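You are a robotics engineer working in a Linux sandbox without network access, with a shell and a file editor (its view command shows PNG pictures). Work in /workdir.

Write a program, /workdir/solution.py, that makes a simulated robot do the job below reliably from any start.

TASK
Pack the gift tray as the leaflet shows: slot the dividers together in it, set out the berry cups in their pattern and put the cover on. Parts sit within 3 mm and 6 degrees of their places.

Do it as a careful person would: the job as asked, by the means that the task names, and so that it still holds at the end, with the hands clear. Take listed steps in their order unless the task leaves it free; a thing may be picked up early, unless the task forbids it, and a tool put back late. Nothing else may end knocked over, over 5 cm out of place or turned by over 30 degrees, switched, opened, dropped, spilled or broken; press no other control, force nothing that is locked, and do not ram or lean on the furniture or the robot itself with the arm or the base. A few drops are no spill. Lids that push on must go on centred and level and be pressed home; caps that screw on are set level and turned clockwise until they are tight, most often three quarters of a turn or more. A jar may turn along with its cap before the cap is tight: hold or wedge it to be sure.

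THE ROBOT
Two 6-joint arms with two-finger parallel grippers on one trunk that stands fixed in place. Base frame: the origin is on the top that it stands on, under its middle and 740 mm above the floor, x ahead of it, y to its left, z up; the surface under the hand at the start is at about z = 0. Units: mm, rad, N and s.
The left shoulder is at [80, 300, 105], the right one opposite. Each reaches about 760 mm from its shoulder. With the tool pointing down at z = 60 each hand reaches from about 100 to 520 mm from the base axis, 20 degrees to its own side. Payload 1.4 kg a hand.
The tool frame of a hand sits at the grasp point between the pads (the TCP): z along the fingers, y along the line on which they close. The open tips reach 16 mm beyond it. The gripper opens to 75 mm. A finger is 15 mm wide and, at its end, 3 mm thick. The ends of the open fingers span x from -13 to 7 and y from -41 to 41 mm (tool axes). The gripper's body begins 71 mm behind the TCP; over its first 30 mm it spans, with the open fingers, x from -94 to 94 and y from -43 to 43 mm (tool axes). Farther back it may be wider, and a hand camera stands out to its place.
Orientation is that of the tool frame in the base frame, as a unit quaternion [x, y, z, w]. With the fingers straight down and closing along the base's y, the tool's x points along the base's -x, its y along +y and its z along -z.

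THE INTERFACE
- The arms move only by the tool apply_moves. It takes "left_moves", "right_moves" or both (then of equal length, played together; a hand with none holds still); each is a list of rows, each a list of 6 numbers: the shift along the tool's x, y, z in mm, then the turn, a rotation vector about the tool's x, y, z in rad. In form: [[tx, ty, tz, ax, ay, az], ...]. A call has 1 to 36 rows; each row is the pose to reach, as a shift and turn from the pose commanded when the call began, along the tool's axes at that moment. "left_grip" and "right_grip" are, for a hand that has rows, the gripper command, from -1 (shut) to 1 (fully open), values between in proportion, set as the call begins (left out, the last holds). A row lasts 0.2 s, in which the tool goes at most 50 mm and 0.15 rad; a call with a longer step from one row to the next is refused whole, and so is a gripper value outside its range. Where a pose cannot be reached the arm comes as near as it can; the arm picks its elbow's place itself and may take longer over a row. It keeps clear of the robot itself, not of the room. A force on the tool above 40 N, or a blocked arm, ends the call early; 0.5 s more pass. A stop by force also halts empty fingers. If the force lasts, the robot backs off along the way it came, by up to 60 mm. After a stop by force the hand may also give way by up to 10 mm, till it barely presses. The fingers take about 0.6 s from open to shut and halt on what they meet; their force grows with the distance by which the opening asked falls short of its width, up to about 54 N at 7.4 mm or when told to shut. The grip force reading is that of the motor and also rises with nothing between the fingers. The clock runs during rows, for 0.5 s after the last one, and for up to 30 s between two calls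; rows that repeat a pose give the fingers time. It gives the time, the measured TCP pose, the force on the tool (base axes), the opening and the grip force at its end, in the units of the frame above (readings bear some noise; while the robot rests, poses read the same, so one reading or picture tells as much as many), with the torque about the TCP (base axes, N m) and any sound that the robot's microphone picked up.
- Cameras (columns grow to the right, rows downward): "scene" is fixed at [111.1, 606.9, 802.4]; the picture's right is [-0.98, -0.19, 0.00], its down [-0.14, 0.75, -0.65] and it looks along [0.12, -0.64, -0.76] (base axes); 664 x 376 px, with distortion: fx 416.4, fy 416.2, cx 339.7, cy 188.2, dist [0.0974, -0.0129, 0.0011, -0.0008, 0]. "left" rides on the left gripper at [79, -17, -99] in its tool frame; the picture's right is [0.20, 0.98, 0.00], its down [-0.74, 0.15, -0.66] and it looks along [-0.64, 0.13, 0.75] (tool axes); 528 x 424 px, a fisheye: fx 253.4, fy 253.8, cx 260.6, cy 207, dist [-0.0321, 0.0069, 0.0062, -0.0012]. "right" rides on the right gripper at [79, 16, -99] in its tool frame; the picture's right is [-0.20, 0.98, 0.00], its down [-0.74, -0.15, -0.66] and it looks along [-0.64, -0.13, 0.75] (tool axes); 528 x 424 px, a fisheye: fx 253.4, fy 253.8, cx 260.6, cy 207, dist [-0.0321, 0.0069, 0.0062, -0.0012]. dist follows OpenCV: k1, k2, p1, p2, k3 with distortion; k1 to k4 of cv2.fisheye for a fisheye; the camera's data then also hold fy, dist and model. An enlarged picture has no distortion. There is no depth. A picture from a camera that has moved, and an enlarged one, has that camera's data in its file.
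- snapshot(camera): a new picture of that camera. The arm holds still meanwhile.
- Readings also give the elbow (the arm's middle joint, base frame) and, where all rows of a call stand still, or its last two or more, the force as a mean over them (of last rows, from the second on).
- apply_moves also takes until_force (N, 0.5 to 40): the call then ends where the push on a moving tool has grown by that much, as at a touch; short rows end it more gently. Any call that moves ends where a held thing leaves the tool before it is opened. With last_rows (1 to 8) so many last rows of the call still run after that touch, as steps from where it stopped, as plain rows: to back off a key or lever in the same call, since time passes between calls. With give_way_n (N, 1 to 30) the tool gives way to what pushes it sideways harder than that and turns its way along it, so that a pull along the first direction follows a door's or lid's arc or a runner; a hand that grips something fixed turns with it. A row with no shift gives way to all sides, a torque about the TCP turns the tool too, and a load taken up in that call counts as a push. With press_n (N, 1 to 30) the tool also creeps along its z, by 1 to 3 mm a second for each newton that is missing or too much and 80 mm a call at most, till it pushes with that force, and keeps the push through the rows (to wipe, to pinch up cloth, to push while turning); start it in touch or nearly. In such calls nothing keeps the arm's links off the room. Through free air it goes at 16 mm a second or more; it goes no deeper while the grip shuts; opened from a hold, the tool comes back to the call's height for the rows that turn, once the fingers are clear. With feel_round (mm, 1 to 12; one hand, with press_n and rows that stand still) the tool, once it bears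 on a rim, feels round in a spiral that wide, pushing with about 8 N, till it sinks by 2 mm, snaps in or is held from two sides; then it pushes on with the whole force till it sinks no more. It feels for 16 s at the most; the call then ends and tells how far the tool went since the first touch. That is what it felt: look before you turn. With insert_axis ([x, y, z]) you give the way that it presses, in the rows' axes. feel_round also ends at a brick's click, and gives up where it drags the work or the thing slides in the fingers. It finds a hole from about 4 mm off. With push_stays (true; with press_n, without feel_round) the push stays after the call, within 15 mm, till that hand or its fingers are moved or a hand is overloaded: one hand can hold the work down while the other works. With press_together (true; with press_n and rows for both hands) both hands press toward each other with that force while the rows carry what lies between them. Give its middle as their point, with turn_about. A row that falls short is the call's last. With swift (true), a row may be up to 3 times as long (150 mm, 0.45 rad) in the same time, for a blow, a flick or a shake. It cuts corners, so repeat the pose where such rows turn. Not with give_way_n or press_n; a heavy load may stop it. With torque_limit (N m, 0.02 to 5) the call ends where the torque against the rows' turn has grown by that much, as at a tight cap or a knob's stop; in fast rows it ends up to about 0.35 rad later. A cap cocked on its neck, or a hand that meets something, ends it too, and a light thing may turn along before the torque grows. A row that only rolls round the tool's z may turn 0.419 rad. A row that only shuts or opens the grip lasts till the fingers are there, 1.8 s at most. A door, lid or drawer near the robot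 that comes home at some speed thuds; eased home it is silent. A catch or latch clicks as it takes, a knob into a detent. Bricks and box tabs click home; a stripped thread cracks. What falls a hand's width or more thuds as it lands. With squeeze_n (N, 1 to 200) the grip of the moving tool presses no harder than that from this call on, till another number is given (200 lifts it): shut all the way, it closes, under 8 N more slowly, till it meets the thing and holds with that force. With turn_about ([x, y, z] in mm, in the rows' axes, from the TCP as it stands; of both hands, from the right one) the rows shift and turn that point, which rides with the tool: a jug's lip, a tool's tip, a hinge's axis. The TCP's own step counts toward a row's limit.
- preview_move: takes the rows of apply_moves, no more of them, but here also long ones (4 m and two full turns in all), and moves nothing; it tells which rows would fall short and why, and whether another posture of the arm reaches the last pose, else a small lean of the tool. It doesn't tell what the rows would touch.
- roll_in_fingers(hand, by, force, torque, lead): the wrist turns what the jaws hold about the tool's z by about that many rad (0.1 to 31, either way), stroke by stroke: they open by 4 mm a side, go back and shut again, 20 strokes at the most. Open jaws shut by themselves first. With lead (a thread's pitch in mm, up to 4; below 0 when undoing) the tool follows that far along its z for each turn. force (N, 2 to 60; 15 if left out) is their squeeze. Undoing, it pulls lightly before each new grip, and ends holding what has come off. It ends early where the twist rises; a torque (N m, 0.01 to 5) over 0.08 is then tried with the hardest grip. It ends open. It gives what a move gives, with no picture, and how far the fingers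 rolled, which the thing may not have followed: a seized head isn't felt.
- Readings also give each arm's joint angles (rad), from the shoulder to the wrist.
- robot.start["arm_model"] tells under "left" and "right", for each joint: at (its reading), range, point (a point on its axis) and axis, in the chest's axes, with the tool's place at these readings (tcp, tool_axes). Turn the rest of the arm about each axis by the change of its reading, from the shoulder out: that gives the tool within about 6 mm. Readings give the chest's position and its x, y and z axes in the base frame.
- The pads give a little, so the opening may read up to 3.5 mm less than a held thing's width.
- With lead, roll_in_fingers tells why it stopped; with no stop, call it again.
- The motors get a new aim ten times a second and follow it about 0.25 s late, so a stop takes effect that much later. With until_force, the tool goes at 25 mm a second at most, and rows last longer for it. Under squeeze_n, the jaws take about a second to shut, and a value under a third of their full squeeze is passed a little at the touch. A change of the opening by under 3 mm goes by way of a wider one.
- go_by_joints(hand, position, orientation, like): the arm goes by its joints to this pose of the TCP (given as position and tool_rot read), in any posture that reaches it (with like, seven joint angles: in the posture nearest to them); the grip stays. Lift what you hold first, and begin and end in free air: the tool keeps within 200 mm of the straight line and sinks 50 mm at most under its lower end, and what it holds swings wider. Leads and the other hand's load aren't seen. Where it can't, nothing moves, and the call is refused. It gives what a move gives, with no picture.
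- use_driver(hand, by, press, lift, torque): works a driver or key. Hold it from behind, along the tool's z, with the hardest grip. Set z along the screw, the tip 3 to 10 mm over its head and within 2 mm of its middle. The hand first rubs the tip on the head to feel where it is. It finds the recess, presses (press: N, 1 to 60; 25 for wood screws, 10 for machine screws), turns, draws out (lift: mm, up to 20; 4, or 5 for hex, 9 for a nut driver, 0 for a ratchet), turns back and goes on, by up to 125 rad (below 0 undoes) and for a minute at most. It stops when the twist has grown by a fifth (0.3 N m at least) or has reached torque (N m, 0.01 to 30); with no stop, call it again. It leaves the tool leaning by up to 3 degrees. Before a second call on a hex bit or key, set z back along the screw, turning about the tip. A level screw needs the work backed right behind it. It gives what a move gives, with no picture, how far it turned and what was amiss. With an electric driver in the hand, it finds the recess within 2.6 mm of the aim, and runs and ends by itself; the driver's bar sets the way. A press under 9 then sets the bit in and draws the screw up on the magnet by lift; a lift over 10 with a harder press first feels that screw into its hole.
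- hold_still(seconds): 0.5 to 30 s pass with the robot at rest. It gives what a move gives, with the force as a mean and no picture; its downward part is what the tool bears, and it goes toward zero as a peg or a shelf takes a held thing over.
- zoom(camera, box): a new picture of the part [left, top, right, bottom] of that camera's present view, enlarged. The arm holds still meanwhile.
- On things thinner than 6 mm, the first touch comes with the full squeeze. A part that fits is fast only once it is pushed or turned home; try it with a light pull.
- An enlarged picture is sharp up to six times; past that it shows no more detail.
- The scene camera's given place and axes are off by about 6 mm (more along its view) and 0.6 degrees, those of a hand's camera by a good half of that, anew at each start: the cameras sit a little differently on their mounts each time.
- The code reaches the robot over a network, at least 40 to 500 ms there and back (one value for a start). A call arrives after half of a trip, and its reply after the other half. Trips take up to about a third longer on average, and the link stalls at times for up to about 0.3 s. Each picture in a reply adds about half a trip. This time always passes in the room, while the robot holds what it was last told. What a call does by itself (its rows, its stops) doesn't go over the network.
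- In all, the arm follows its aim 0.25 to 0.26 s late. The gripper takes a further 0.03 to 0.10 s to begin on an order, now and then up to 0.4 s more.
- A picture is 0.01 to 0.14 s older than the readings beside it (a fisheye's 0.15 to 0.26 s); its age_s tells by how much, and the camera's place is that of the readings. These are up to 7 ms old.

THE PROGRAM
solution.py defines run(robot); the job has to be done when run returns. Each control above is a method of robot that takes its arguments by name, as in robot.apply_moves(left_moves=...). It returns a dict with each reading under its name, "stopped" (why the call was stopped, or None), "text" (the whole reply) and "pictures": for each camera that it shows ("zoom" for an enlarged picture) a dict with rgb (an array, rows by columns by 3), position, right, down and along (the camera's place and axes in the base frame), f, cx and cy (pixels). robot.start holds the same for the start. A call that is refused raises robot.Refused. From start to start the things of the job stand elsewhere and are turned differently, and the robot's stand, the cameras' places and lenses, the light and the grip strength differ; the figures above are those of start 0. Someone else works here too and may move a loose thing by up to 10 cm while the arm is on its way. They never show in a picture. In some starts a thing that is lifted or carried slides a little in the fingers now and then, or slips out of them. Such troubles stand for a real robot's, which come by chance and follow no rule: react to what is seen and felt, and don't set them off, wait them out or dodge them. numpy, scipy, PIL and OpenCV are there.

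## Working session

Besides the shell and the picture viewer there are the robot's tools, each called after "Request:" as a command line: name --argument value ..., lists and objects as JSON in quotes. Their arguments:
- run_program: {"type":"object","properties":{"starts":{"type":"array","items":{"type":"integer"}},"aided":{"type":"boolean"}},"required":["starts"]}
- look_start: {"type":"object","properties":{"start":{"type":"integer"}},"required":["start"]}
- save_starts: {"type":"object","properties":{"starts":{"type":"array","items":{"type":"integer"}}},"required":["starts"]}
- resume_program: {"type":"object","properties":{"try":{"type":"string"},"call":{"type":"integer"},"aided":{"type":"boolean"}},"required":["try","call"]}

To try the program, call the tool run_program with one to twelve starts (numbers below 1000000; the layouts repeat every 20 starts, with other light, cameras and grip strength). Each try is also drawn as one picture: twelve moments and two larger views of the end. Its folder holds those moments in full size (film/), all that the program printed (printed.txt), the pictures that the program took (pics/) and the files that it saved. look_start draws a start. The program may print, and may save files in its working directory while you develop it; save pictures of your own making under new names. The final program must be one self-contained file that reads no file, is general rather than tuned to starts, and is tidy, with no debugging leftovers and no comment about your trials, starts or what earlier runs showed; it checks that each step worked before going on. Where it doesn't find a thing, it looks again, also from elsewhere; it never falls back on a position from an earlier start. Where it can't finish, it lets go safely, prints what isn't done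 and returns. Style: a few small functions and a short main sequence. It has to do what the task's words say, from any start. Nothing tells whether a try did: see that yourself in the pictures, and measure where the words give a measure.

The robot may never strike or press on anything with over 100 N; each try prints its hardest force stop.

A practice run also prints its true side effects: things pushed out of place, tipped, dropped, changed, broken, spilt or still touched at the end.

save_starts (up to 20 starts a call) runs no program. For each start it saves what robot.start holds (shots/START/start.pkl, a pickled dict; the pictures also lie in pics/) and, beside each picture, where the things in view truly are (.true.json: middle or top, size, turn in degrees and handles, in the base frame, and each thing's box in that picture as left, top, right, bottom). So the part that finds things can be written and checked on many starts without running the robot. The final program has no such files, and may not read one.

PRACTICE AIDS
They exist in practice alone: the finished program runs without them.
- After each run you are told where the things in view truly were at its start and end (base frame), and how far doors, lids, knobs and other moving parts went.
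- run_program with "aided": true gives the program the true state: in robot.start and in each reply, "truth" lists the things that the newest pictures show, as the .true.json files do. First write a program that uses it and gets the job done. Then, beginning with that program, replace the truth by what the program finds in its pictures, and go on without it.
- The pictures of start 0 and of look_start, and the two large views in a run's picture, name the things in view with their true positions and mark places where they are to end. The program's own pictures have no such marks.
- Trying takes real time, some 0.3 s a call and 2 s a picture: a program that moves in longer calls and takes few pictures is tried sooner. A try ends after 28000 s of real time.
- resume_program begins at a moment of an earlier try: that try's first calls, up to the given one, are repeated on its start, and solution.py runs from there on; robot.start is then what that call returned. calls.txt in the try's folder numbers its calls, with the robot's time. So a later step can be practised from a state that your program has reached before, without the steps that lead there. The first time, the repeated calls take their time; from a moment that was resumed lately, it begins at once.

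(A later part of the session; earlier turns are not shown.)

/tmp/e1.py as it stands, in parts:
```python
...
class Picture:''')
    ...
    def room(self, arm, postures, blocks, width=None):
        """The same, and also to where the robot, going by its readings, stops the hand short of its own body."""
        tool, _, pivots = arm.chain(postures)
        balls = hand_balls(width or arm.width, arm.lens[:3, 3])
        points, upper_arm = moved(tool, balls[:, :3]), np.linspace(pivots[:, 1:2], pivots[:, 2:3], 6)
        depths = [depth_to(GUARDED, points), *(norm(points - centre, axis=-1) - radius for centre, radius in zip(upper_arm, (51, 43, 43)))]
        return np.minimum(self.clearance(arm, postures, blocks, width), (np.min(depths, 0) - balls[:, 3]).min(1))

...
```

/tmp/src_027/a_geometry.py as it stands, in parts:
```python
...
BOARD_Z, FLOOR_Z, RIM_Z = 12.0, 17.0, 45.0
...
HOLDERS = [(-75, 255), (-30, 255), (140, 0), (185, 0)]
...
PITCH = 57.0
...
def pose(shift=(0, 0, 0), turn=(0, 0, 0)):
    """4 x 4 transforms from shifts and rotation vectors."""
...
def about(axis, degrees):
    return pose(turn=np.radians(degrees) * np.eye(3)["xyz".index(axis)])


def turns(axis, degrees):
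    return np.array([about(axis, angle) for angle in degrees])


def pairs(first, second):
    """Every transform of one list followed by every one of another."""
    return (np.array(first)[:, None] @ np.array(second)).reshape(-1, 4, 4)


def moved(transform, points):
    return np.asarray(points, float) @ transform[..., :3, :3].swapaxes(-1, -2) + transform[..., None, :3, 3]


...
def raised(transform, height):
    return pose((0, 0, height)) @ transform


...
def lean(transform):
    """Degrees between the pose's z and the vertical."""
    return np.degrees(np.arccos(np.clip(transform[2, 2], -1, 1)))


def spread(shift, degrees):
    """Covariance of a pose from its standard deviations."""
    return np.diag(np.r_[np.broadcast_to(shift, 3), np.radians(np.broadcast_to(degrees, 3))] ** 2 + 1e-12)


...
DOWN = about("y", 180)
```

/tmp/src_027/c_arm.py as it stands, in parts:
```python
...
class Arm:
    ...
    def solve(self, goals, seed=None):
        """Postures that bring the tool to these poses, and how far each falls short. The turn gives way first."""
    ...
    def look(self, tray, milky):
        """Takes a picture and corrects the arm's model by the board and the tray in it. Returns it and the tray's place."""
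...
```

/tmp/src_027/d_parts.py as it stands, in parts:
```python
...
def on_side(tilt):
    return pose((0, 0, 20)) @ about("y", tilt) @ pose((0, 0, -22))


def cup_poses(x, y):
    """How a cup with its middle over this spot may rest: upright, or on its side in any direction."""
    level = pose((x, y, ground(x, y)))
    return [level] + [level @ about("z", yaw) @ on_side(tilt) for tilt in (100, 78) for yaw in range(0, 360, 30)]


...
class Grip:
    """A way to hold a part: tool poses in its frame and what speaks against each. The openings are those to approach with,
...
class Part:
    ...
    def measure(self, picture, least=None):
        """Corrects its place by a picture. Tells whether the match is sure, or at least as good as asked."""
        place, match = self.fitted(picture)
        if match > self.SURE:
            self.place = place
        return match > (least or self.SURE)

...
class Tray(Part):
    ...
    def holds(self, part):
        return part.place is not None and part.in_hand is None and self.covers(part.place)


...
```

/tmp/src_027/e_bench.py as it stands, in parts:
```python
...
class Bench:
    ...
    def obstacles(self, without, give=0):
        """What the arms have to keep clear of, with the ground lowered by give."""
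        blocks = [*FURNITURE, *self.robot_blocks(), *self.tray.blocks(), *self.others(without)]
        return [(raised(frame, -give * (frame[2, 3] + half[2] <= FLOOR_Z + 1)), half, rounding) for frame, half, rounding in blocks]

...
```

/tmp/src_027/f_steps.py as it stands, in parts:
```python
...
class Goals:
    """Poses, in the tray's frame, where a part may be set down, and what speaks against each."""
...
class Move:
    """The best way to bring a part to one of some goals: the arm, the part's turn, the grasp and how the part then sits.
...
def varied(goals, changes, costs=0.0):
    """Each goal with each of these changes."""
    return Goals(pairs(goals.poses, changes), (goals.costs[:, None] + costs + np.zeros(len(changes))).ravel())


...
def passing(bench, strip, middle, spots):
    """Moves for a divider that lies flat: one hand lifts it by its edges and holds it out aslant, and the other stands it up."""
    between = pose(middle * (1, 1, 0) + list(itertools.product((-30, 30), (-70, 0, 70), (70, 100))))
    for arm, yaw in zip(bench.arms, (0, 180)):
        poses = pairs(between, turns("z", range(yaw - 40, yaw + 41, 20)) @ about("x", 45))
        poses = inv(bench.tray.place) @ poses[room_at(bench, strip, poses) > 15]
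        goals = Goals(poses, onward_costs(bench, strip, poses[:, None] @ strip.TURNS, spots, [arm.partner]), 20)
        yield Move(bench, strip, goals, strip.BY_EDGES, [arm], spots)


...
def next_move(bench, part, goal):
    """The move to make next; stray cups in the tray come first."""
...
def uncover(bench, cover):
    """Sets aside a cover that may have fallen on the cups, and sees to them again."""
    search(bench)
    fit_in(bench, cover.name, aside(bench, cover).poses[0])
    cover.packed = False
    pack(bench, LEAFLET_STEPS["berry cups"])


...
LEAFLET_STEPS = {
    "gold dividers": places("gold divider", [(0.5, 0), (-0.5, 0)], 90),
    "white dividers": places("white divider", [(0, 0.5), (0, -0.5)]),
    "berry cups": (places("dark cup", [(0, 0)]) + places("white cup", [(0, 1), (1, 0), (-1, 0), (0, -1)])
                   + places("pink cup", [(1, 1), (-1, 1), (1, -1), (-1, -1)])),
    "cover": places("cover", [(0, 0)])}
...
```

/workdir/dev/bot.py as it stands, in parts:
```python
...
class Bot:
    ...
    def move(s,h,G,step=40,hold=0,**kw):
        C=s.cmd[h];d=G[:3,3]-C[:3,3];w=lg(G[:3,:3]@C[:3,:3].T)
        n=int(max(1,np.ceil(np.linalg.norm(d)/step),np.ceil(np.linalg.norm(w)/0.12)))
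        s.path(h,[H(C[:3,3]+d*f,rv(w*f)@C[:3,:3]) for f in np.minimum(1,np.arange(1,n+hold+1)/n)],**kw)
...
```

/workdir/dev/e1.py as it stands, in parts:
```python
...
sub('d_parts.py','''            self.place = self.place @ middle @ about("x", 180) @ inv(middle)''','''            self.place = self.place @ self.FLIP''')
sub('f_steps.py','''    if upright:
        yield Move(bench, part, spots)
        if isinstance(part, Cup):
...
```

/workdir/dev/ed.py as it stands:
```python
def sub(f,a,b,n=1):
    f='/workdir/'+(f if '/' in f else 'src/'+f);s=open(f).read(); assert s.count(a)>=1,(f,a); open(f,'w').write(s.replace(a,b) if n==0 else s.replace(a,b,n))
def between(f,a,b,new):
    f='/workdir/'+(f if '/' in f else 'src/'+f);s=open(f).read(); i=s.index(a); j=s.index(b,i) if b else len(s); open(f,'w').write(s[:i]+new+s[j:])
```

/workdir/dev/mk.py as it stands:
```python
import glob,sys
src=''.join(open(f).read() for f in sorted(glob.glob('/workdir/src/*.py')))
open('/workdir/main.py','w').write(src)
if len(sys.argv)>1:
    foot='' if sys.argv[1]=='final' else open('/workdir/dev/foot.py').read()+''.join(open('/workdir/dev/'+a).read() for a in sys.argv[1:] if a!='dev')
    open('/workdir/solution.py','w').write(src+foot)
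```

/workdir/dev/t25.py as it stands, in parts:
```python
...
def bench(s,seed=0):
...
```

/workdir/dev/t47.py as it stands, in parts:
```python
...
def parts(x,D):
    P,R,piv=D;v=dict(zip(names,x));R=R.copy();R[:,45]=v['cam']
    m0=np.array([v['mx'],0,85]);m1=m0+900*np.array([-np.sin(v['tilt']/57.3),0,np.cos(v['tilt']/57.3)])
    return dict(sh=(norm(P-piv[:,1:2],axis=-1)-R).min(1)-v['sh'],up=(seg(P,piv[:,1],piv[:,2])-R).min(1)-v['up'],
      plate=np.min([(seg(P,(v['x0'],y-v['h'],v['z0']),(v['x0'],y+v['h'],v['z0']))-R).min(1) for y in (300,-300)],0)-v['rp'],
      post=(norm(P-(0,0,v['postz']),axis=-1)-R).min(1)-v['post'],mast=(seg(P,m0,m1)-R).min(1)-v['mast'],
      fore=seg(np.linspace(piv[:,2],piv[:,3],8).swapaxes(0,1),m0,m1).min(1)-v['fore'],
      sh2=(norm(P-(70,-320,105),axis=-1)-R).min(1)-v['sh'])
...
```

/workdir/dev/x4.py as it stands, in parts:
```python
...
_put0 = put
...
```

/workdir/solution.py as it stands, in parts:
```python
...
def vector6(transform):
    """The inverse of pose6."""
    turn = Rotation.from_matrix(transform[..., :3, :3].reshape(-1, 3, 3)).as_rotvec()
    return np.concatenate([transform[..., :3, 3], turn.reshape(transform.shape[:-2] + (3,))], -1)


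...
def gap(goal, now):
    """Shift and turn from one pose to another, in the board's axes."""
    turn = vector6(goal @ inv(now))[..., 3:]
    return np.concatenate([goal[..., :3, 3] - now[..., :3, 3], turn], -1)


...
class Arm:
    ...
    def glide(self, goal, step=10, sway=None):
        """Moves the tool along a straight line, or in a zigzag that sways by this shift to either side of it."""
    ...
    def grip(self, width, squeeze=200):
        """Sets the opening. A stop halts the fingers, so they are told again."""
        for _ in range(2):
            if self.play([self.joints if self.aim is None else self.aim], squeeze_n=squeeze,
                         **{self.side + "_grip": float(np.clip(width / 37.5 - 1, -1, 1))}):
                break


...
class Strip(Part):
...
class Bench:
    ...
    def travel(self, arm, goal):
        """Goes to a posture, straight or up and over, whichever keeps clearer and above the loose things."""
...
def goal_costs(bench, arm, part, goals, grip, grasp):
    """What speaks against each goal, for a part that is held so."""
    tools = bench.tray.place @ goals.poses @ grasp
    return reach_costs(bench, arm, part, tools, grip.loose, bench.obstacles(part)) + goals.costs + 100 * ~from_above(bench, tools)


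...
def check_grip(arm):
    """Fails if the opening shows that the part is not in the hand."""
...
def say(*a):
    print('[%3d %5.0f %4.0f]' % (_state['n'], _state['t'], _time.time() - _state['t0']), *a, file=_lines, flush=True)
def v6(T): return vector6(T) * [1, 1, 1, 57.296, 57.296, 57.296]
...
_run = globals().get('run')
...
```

```bash
cd /workdir/dev; python - <<'E'
s=open('e1.py').read()
s=s[:s.index("sub('f_steps.py','''    if upright:")]
s+='''
sub('f_steps.py','''+"'''"+'''    """Moves for a divider that lies flat: one hand lifts it by its edges and holds it out aslant, and the other stands it up."""
'''+"''','''"+'''    """Moves for a fallen divider. If it lies flat, one hand lifts it by its edges and holds it out aslant, and the other
    stands it up. If only its foot sticks up, it is first laid flat."""
    yield Move(bench, strip, spots)
'''+"''')\n"
s+='''
sub('f_steps.py',"""strip.BY_EDGES, [arm], spots)
""","""strip.BY_EDGES, [arm], spots)
    yield Move(bench, strip, varied(spots, [raised(about("x", 35) @ strip.FLIP, 1)]), strip.BY_FOOT)
""")
sub('f_steps.py',"""def aside(bench""","""def dislodging(bench, cup):
    \\"\\"\\"The move for a cup that lies in a cell. The fingers go down along the cell's sides and roll it to the middle.\\"\\"\\"
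    middle = moved(inv(bench.tray.place) @ cup.place, [(0, 0, 22)])[0]
    cell = moved(bench.tray.place, [(*np.round(middle[:2] / PITCH) * PITCH, FLOOR_Z)])[0]
    cup.place = pose(cell, (0, 0, np.arctan2(cup.place[1, 2], cup.place[0, 2]))) @ on_side(90)
    return Move(bench, cup, aside(bench, cup), cup.IN_CELL)


def aside(bench""")
sub('f_steps.py',"""        if isinstance(other, Cup) and other is not part and not other.packed and bench.tray.holds(other):
            return Move(bench, other, aside(bench, other))
""","""        if isinstance(other, Cup) and not other.packed and bench.tray.holds(other):
            if lodged(other.place):
                return dislodging(bench, other)
            if other is not part:
                return Move(bench, other, aside(bench, other))
""")
sub('f_steps.py',"""    if 5 < lean(goal) < 45:
        part.place = cup_poses(*part.place[:2, 3])[0]
    part.lost = not part.measure(bench.look(arm))""","""    part.lost = lean(goal) > 5 or not part.measure(bench.look(arm))""")
sub('f_steps.py',"""                uncover(bench, part)
""","""                uncover(bench, part)
            if np.isinf(move.cost):
                part = None
""")
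'''
open('e1.py','w').write(s)
E
python e1.py && python mk.py && cat > t74.py <<'E'
# planner: cup lying in each cell at each heading; strip on its holders
from t25 import *
for s in map(int,sys.argv[1:]):
    b=bench(s)
    J=[j for jobs in list(LEAFLET_STEPS.values())[:3] for j in jobs];used=set()
    for name,goal in J:
        p=next(p for p in b.parts if p.name==name and id(p) not in used);used.add(id(p));p.place=goal.copy();p.packed=True;p.lost=False
    for cup in b.parts[5:]:
        keep=cup.place;cup.packed=False;line='%d %s'%(s,keep[:2,3].round().astype(int));t0=time.time()
        for yaw in (0,10,22,33,45,80,112,135,160):
            cup.place=keep@about('z',yaw)@on_side(100);m=dislodging(b,cup)
            tool=cup.place@m.turn@m.grasp;room=b.room(m.arm,m.arm.solve(tool[None])[0],b.obstacles(cup),44)[0]
            line+=' | %.0f h%.0f r%.1f'%(m.cost-150,(m.grasp@pose((0,0,11)))[2,3],room)
        print(line,'%.1fs'%((time.time()-t0)/9),flush=True);cup.place=keep;cup.packed=True
E
python t74.py 0 8
```

```text
0 [0 0] | 38 h10 r1.4 | 33 h22 r1.8 | 26 h22 r3.1 | 25 h22 r3.5 | 24 h22 r3.5 | 33 h22 r1.8 | 25 h22 r3.1 | 23 h22 r3.5 | 26 h22 r2.8 0.8s
0 [ 0 57] | 38 h10 r1.4 | 33 h22 r1.8 | 25 h22 r3.2 | 25 h22 r3.5 | 24 h22 r3.5 | 33 h22 r1.8 | 26 h22 r3.1 | 24 h22 r3.5 | 27 h22 r2.9 0.9s
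0 [57 57] | 58 h10 r0.7 | 35 h22 r1.8 | 27 h22 r3.2 | 26 h22 r3.5 | 25 h22 r3.5 | 34 h22 r1.8 | 27 h22 r3.1 | 25 h22 r3.5 | 28 h22 r2.9 0.7s
0 [57  0] | 43 h10 r1.4 | 39 h22 r1.8 | 29 h22 r3.1 | 27 h22 r3.5 | 26 h22 r3.5 | 35 h22 r1.8 | 26 h22 r3.1 | 23 h22 r3.5 | 26 h22 r2.8 0.6s
0 [-57  57] | 26 h22 r2.5 | 32 h22 r1.8 | 24 h22 r3.2 | 23 h22 r3.5 | 22 h22 r3.5 | 32 h22 r1.8 | 24 h22 r3.2 | 23 h22 r3.5 | 26 h22 r2.9 1.0s
0 [-57   0] | 26 h22 r2.5 | 32 h22 r1.8 | 25 h22 r3.1 | 23 h22 r3.5 | 22 h22 r3.5 | 32 h22 r1.8 | 24 h22 r3.2 | 23 h22 r3.5 | 26 h22 r2.8 1.0s
0 [ 57 -57] | inf h10 r-86.2 | inf h10 r-87.6 | inf h10 r-88.4 | inf h10 r-88.1 | 49 h22 r1.0 | 53 h10 r0.9 | 24 h22 r3.1 | 22 h22 r3.5 | 25 h22 r2.8 0.5s
0 [  0 -57] | 32 h22 r2.3 | 38 h22 r1.8 | 29 h22 r3.1 | 26 h22 r3.5 | 26 h22 r3.5 | 34 h22 r1.8 | 24 h22 r3.1 | 22 h22 r3.5 | 25 h22 r2.8 0.7s
0 [-57 -57] | 26 h22 r2.5 | 33 h22 r1.8 | 25 h22 r3.1 | 24 h22 r3.5 | 23 h22 r3.5 | 33 h22 r1.8 | 24 h22 r3.2 | 22 h22 r3.5 | 25 h22 r2.8 0.9s
8 [0 0] | 30 h22 r2.5 | 33 h22 r1.8 | 25 h22 r3.1 | 24 h22 r3.5 | 22 h22 r3.5 | 31 h22 r1.6 | 24 h22 r3.1 | 22 h22 r3.5 | 26 h22 r2.8 0.9s
8 [ 0 57] | inf h10 r-93.5 | 54 h22 r0.8 | 26 h22 r3.2 | 25 h22 r3.5 | 23 h22 r3.5 | 32 h22 r1.6 | 25 h22 r3.1 | 23 h22 r3.5 | 25 h22 r2.9 0.8s
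8 [57 57] | inf h10 r-101.7 | 63 h34 r0.6 | 29 h22 r3.2 | 24 h22 r3.5 | 23 h22 r3.5 | 32 h22 r1.8 | 25 h22 r3.1 | 22 h22 r3.5 | 25 h22 r2.9 0.7s
8 [57  0] | 45 h22 r1.0 | 48 h34 r0.9 | 25 h22 r3.1 | 24 h22 r3.5 | 23 h22 r3.5 | 32 h22 r1.8 | 25 h22 r3.1 | 23 h22 r3.5 | 26 h22 r2.8 0.8s
8 [-57  57] | 43 h10 r1.4 | 34 h22 r1.8 | 26 h22 r3.2 | 25 h22 r3.5 | 24 h22 r3.5 | 33 h22 r1.6 | 37 h22 r1.3 | 50 h22 r0.8 | 33 h22 r1.6 0.8s
8 [-57   0] | 27 h22 r2.5 | 32 h22 r1.8 | 25 h22 r3.1 | 24 h22 r3.5 | 23 h22 r3.5 | 31 h22 r1.8 | 24 h22 r3.2 | 22 h22 r3.5 | 25 h22 r2.8 1.2s
8 [ 57 -57] | 45 h22 r1.0 | 32 h22 r1.8 | 24 h22 r3.1 | 23 h22 r3.5 | 22 h22 r3.5 | 31 h22 r1.8 | 24 h22 r3.1 | 22 h22 r3.5 | 25 h22 r2.8 1.0s
8 [  0 -57] | 25 h22 r2.5 | 31 h22 r1.8 | 24 h22 r3.1 | 22 h22 r3.5 | 21 h22 r3.5 | 30 h22 r1.8 | 23 h22 r3.1 | 21 h22 r3.5 | 25 h22 r2.8 1.2s
8 [-57 -57] | 24 h22 r2.5 | 31 h22 r1.8 | 24 h22 r3.1 | 23 h22 r3.5 | 21 h22 r3.5 | 30 h22 r1.8 | 23 h22 r3.2 | 21 h22 r3.5 | 24 h22 r2.8 1.4s
```

```bash
cd /workdir/dev; python - <<'E'
from ed import *
between('d_parts.py','    IN_CELL = Grip(','    HOVER, STAGES, LEVER, TOLERANCE = 52','''    IN_CELL = Grip(pairs(pose([(0, 0, 10), (0, 0, 22), (0, 0, 34)]), DOWN @ turns("y", range(-110, 111, 10)) @ pose((0, 0, -11))),
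                   lambda poses: 0, (44, 30, 43, 47), 10, spread((3, 0.3, 3), (5, 10, 5)))
''')
E
python mk.py; python t74.py 0 8 3
```

```text
0 [0 0] | 25 h10 r2.5 | 34 h22 r1.4 | 32 h22 r1.6 | 25 h22 r2.5 | 21 h22 r3.5 | 33 h22 r1.4 | 31 h22 r1.6 | 22 h22 r3.5 | 33 h22 r1.5 0.8s
0 [ 0 57] | 26 h10 r2.5 | 34 h22 r1.4 | 32 h22 r1.6 | 25 h22 r2.5 | 22 h22 r3.5 | 35 h22 r1.4 | 33 h22 r1.6 | 23 h22 r3.5 | 35 h22 r1.5 0.8s
0 [57 57] | 28 h10 r2.5 | 35 h22 r1.4 | 33 h22 r1.6 | 26 h22 r2.5 | 23 h22 r3.5 | 35 h22 r1.4 | 34 h22 r1.6 | 25 h22 r3.5 | 36 h22 r1.5 0.7s
0 [57  0] | 26 h10 r2.5 | 34 h22 r1.4 | 31 h22 r1.6 | 25 h22 r2.5 | 21 h22 r3.5 | 33 h22 r1.4 | 32 h22 r1.6 | 22 h22 r3.5 | 34 h22 r1.5 0.7s
0 [-57  57] | 24 h10 r2.5 | 33 h22 r1.4 | 31 h22 r1.6 | 24 h22 r2.5 | 21 h22 r3.5 | 34 h22 r1.4 | 32 h22 r1.6 | 22 h22 r3.5 | 33 h22 r1.5 1.0s
0 [-57   0] | 24 h10 r2.5 | 33 h22 r1.4 | 31 h22 r1.6 | 24 h22 r2.5 | 21 h22 r3.5 | 33 h22 r1.4 | 31 h22 r1.6 | 22 h22 r3.5 | 33 h22 r1.5 0.9s
0 [ 57 -57] | 24 h10 r2.5 | 33 h22 r1.4 | 30 h22 r1.6 | 23 h22 r2.6 | 20 h22 r3.5 | 32 h22 r1.4 | 30 h22 r1.6 | 20 h22 r3.5 | 33 h22 r1.5 0.6s
0 [  0 -57] | 24 h10 r2.5 | 33 h22 r1.4 | 31 h22 r1.6 | 23 h22 r2.6 | 20 h22 r3.5 | 32 h22 r1.4 | 30 h22 r1.6 | 20 h22 r3.5 | 33 h22 r1.5 0.7s
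0 [-57 -57] | 25 h10 r2.5 | 33 h22 r1.4 | 31 h22 r1.6 | 24 h22 r2.6 | 21 h22 r3.5 | 33 h22 r1.4 | 31 h22 r1.6 | 21 h22 r3.5 | 32 h22 r1.5 0.9s
8 [0 0] | 25 h10 r2.5 | 34 h22 r1.4 | 31 h22 r1.6 | 25 h22 r2.6 | 21 h22 r3.5 | 34 h22 r1.4 | 32 h22 r1.6 | 22 h22 r3.5 | 34 h22 r1.5 0.7s
8 [ 0 57] | 25 h10 r2.5 | 34 h22 r1.4 | 32 h22 r1.6 | 25 h22 r2.5 | 22 h22 r3.5 | 35 h22 r1.4 | 33 h22 r1.6 | 23 h22 r3.5 | 34 h22 r1.5 0.6s
8 [57 57] | 25 h10 r2.5 | 33 h22 r1.4 | 31 h22 r1.6 | 24 h22 r2.5 | 21 h22 r3.5 | 34 h22 r1.4 | 32 h22 r1.6 | 22 h22 r3.5 | 33 h22 r1.5 0.6s
8 [57  0] | 25 h10 r2.5 | 34 h22 r1.4 | 32 h22 r1.6 | 25 h22 r2.5 | 22 h22 r3.5 | 35 h22 r1.4 | 33 h22 r1.6 | 23 h22 r3.5 | 34 h22 r1.5 0.7s
8 [-57  57] | 26 h10 r2.5 | 35 h22 r1.4 | 33 h22 r1.6 | 26 h22 r2.5 | 23 h22 r3.5 | 36 h22 r1.4 | inf h10 r-2.3 | inf h10 r-7.9 | 43 h22 r1.1 0.7s
8 [-57   0] | 25 h10 r2.5 | 34 h22 r1.4 | 32 h22 r1.6 | 25 h22 r2.5 | 22 h22 r3.5 | 34 h22 r1.4 | 32 h22 r1.6 | 22 h22 r3.5 | 33 h22 r1.5 0.9s
8 [ 57 -57] | 24 h10 r2.5 | 33 h22 r1.4 | 31 h22 r1.6 | 24 h22 r2.6 | 21 h22 r3.5 | 33 h22 r1.4 | 31 h22 r1.6 | 22 h22 r3.5 | 33 h22 r1.5 0.8s
8 [  0 -57] | 24 h10 r2.5 | 33 h22 r1.4 | 30 h22 r1.6 | 23 h22 r2.6 | 20 h22 r3.5 | 32 h22 r1.4 | 30 h22 r1.6 | 21 h22 r3.5 | 32 h22 r1.5 1.0s
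8 [-57 -57] | 24 h10 r2.5 | 33 h22 r1.4 | 30 h22 r1.6 | 23 h22 r2.6 | 20 h22 r3.5 | 32 h22 r1.4 | 30 h22 r1.6 | 20 h22 r3.5 | 32 h22 r1.5 1.2s
3 [0 0] | 25 h10 r2.5 | 34 h22 r1.4 | 32 h22 r1.6 | 25 h22 r2.5 | 21 h22 r3.5 | 34 h22 r1.4 | 31 h22 r1.6 | 22 h22 r3.5 | 34 h22 r1.5 0.6s
3 [ 0 57] | 26 h10 r2.5 | 34 h22 r1.4 | 32 h22 r1.6 | 25 h22 r2.5 | 22 h22 r3.5 | 35 h22 r1.4 | 32 h22 r1.6 | 23 h22 r3.5 | 35 h22 r1.5 0.6s
3 [57 57] | 26 h10 r2.5 | 34 h22 r1.4 | 32 h22 r1.6 | 25 h22 r2.5 | 22 h22 r3.5 | 34 h22 r1.4 | 32 h22 r1.6 | 23 h22 r3.5 | 35 h22 r1.5 0.6s
3 [57  0] | 25 h10 r2.5 | 34 h22 r1.4 | 31 h22 r1.6 | 24 h22 r2.5 | 21 h22 r3.5 | 33 h22 r1.4 | 31 h22 r1.6 | 22 h22 r3.5 | 34 h22 r1.5 0.5s
3 [-57  57] | 25 h10 r2.5 | 33 h22 r1.4 | 31 h22 r1.6 | 25 h22 r2.5 | 21 h22 r3.5 | 34 h22 r1.4 | 32 h22 r1.6 | 22 h22 r3.5 | 34 h22 r1.5 0.7s
3 [-57   0] | 26 h10 r2.5 | 34 h22 r1.4 | 55 h22 r0.7 | 50 h22 r0.8 | 53 h22 r0.8 | 34 h22 r1.4 | 32 h22 r1.6 | 22 h22 r3.5 | 34 h22 r1.5 0.6s
3 [ 57 -57] | 24 h10 r2.5 | 33 h22 r1.4 | 30 h22 r1.6 | 23 h22 r2.6 | 20 h22 r3.5 | 32 h22 r1.5 | 30 h22 r1.6 | 21 h22 r3.5 | 32 h22 r1.5 0.6s
3 [  0 -57] | 24 h10 r2.5 | 33 h22 r1.4 | 31 h22 r1.6 | 23 h22 r2.6 | 20 h22 r3.5 | 33 h22 r1.5 | 31 h22 r1.6 | 21 h22 r3.5 | 33 h22 r1.5 0.6s
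3 [-57 -57] | 25 h22 r2.5 | inf h10 r-17.9 | inf h10 r-27.8 | inf h10 r-24.5 | 52 h22 r0.8 | 33 h22 r1.4 | 31 h22 r1.6 | 22 h22 r3.5 | 33 h22 r1.5 0.5s
```

```bash
cd /workdir/dev; cat > t75.py <<'E'
# planner: strips leaning on their holders
from t25 import *
for s in map(int,sys.argv[1:]):
    b=bench(s)
    for k in range(4):
      for sign in (1,-1):
        for ang in (52,128):
            S=b.parts[k];keep=S.place;hx,hy=HOLDERS[k]
            mid=pose((hx+sign*14.3,hy,21.7))@about('y',-sign*52)@about('z',90)@pose((0,0,-14))
            S.place=mid if ang==52 else mid@S.FLIP
            t0=time.time();m=next_move(b,S,Goals(LEAFLET_STEPS['gold dividers' if k<2 else 'white dividers'][0][1]@S.TURNS))
            g={id(S.GRIP):'GRIP',id(S.BY_FOOT):'FOOT',id(S.BY_EDGES):'EDGES'}.get(id(m.grip),'?')
            print(s,k,sign,'lean %.0f'%lean(S.place),m.part.name,g,'cost %.0f'%m.cost,len(m.goals.poses),'tilt %.0f'%(180-lean(m.part.place@m.turn@m.grasp)),'%.1fs'%(time.time()-t0),flush=True);S.place=keep
E
python t75.py 0 3
```

```text
0 0 1 lean 52 gold divider GRIP cost 26 2 tilt 27 0.4s
0 0 1 lean 128 gold divider FOOT cost 97 34 tilt 27 14.7s
0 0 -1 lean 52 gold divider GRIP cost 28 2 tilt 29 0.8s
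0 0 -1 lean 128 gold divider EDGES cost 108 20 tilt 13 8.6s
0 1 1 lean 52 gold divider GRIP cost 26 2 tilt 27 0.9s
0 1 1 lean 128 gold divider FOOT cost 97 34 tilt 27 14.0s
0 1 -1 lean 52 gold divider GRIP cost 33 2 tilt 27 0.5s
0 1 -1 lean 128 gold divider FOOT cost 105 34 tilt 27 12.3s
0 2 1 lean 52 white divider GRIP cost 25 2 tilt 27 0.9s
0 2 1 lean 128 white divider FOOT cost 96 34 tilt 29 12.9s
0 2 -1 lean 52 white divider EDGES cost 115 20 tilt 13 7.2s
0 2 -1 lean 128 white divider EDGES cost 111 20 tilt 13 7.6s
0 3 1 lean 52 white divider GRIP cost 25 2 tilt 27 1.3s
0 3 1 lean 128 white divider FOOT cost 96 34 tilt 29 14.6s
0 3 -1 lean 52 white divider GRIP cost inf 2 tilt 55 11.8s
0 3 -1 lean 128 white divider GRIP cost inf 2 tilt 125 11.8s
3 0 1 lean 52 gold divider GRIP cost 25 2 tilt 27 1.0s
3 0 1 lean 128 gold divider FOOT cost 92 52 tilt 27 15.8s
3 0 -1 lean 52 gold divider GRIP cost 27 2 tilt 29 0.5s
3 0 -1 lean 128 gold divider EDGES cost 104 20 tilt 13 8.0s
3 1 1 lean 52 gold divider GRIP cost 25 2 tilt 27 1.0s
3 1 1 lean 128 gold divider EDGES cost 109 20 tilt 13 8.2s
3 1 -1 lean 52 gold divider GRIP cost 32 2 tilt 34 0.2s
3 1 -1 lean 128 gold divider FOOT cost 102 52 tilt 34 10.4s
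3 2 1 lean 52 white divider GRIP cost 24 2 tilt 27 0.8s
3 2 1 lean 128 white divider FOOT cost 92 52 tilt 27 12.1s
3 2 -1 lean 52 white divider EDGES cost 106 20 tilt 13 10.4s
3 2 -1 lean 128 white divider EDGES cost 106 20 tilt 13 10.1s
3 3 1 lean 52 white divider GRIP cost 24 2 tilt 27 1.0s
3 3 1 lean 128 white divider FOOT cost 92 52 tilt 27 12.9s
3 3 -1 lean 52 white divider GRIP cost inf 2 tilt 55 9.8s
3 3 -1 lean 128 white divider GRIP cost inf 2 tilt 125 9.8s
```

```bash
cd /workdir/dev; cat > x5.py <<'E'

# experiment (starts >= 2000): let go of each divider in mid-air once, mostly just above its holders
_trial4 = trial
def trial(robot):
    start = int(_os.getcwd().split('start')[-1]); rng = np.random.RandomState(start)
    if start < 2000: return _trial4(robot)
    def put1(bench, arm, goals):
        part = arm.load
        if hasattr(part, 'dropped') or not isinstance(part, Strip): return _put0(bench, arm, goals)
        part.dropped = True
        goal = bench.tray.place @ goals.poses[goal_costs(bench, arm, part, goals, arm.hold, inv(part.in_hand)).argmin()]
        u, roll = rng.choice([0, 0, 0, 0.04, 0.1, 0.5, 1.0]), rng.choice([-4, 4, -8, 8])
        d = gap(goal, part.place); at = pose(part.place[:3, 3] * (1, 1, 0) + u * d[:3] * (1, 1, 0) + (*rng.normal(0, 3, 2), rng.uniform(55, 75) if u > 0.05 else rng.uniform(32, 55)), (0, 0, u * d[5])) @ pose(turn=vector6(part.place)[3:]) @ about('x', roll)
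        say('DROP', part.name, u, roll, v6(at).round())
        if u > 0.05: bench.travel(arm, arm.solve((at @ inv(part.in_hand))[None], arm.joints)[0][0])
        else: arm.glide(at @ inv(part.in_hand))
        arm.grip(12)
        arm.hold = Strip.GRIP
        check_grip(arm)
    globals()['put'] = put1
    del LEAFLET_STEPS['berry cups'], LEAFLET_STEPS['cover']
    _run(robot)
E
python mk.py dev x4.py x5.py; python -c "import ast;ast.parse(open('/workdir/solution.py').read())"
```

```text
(no output)
```

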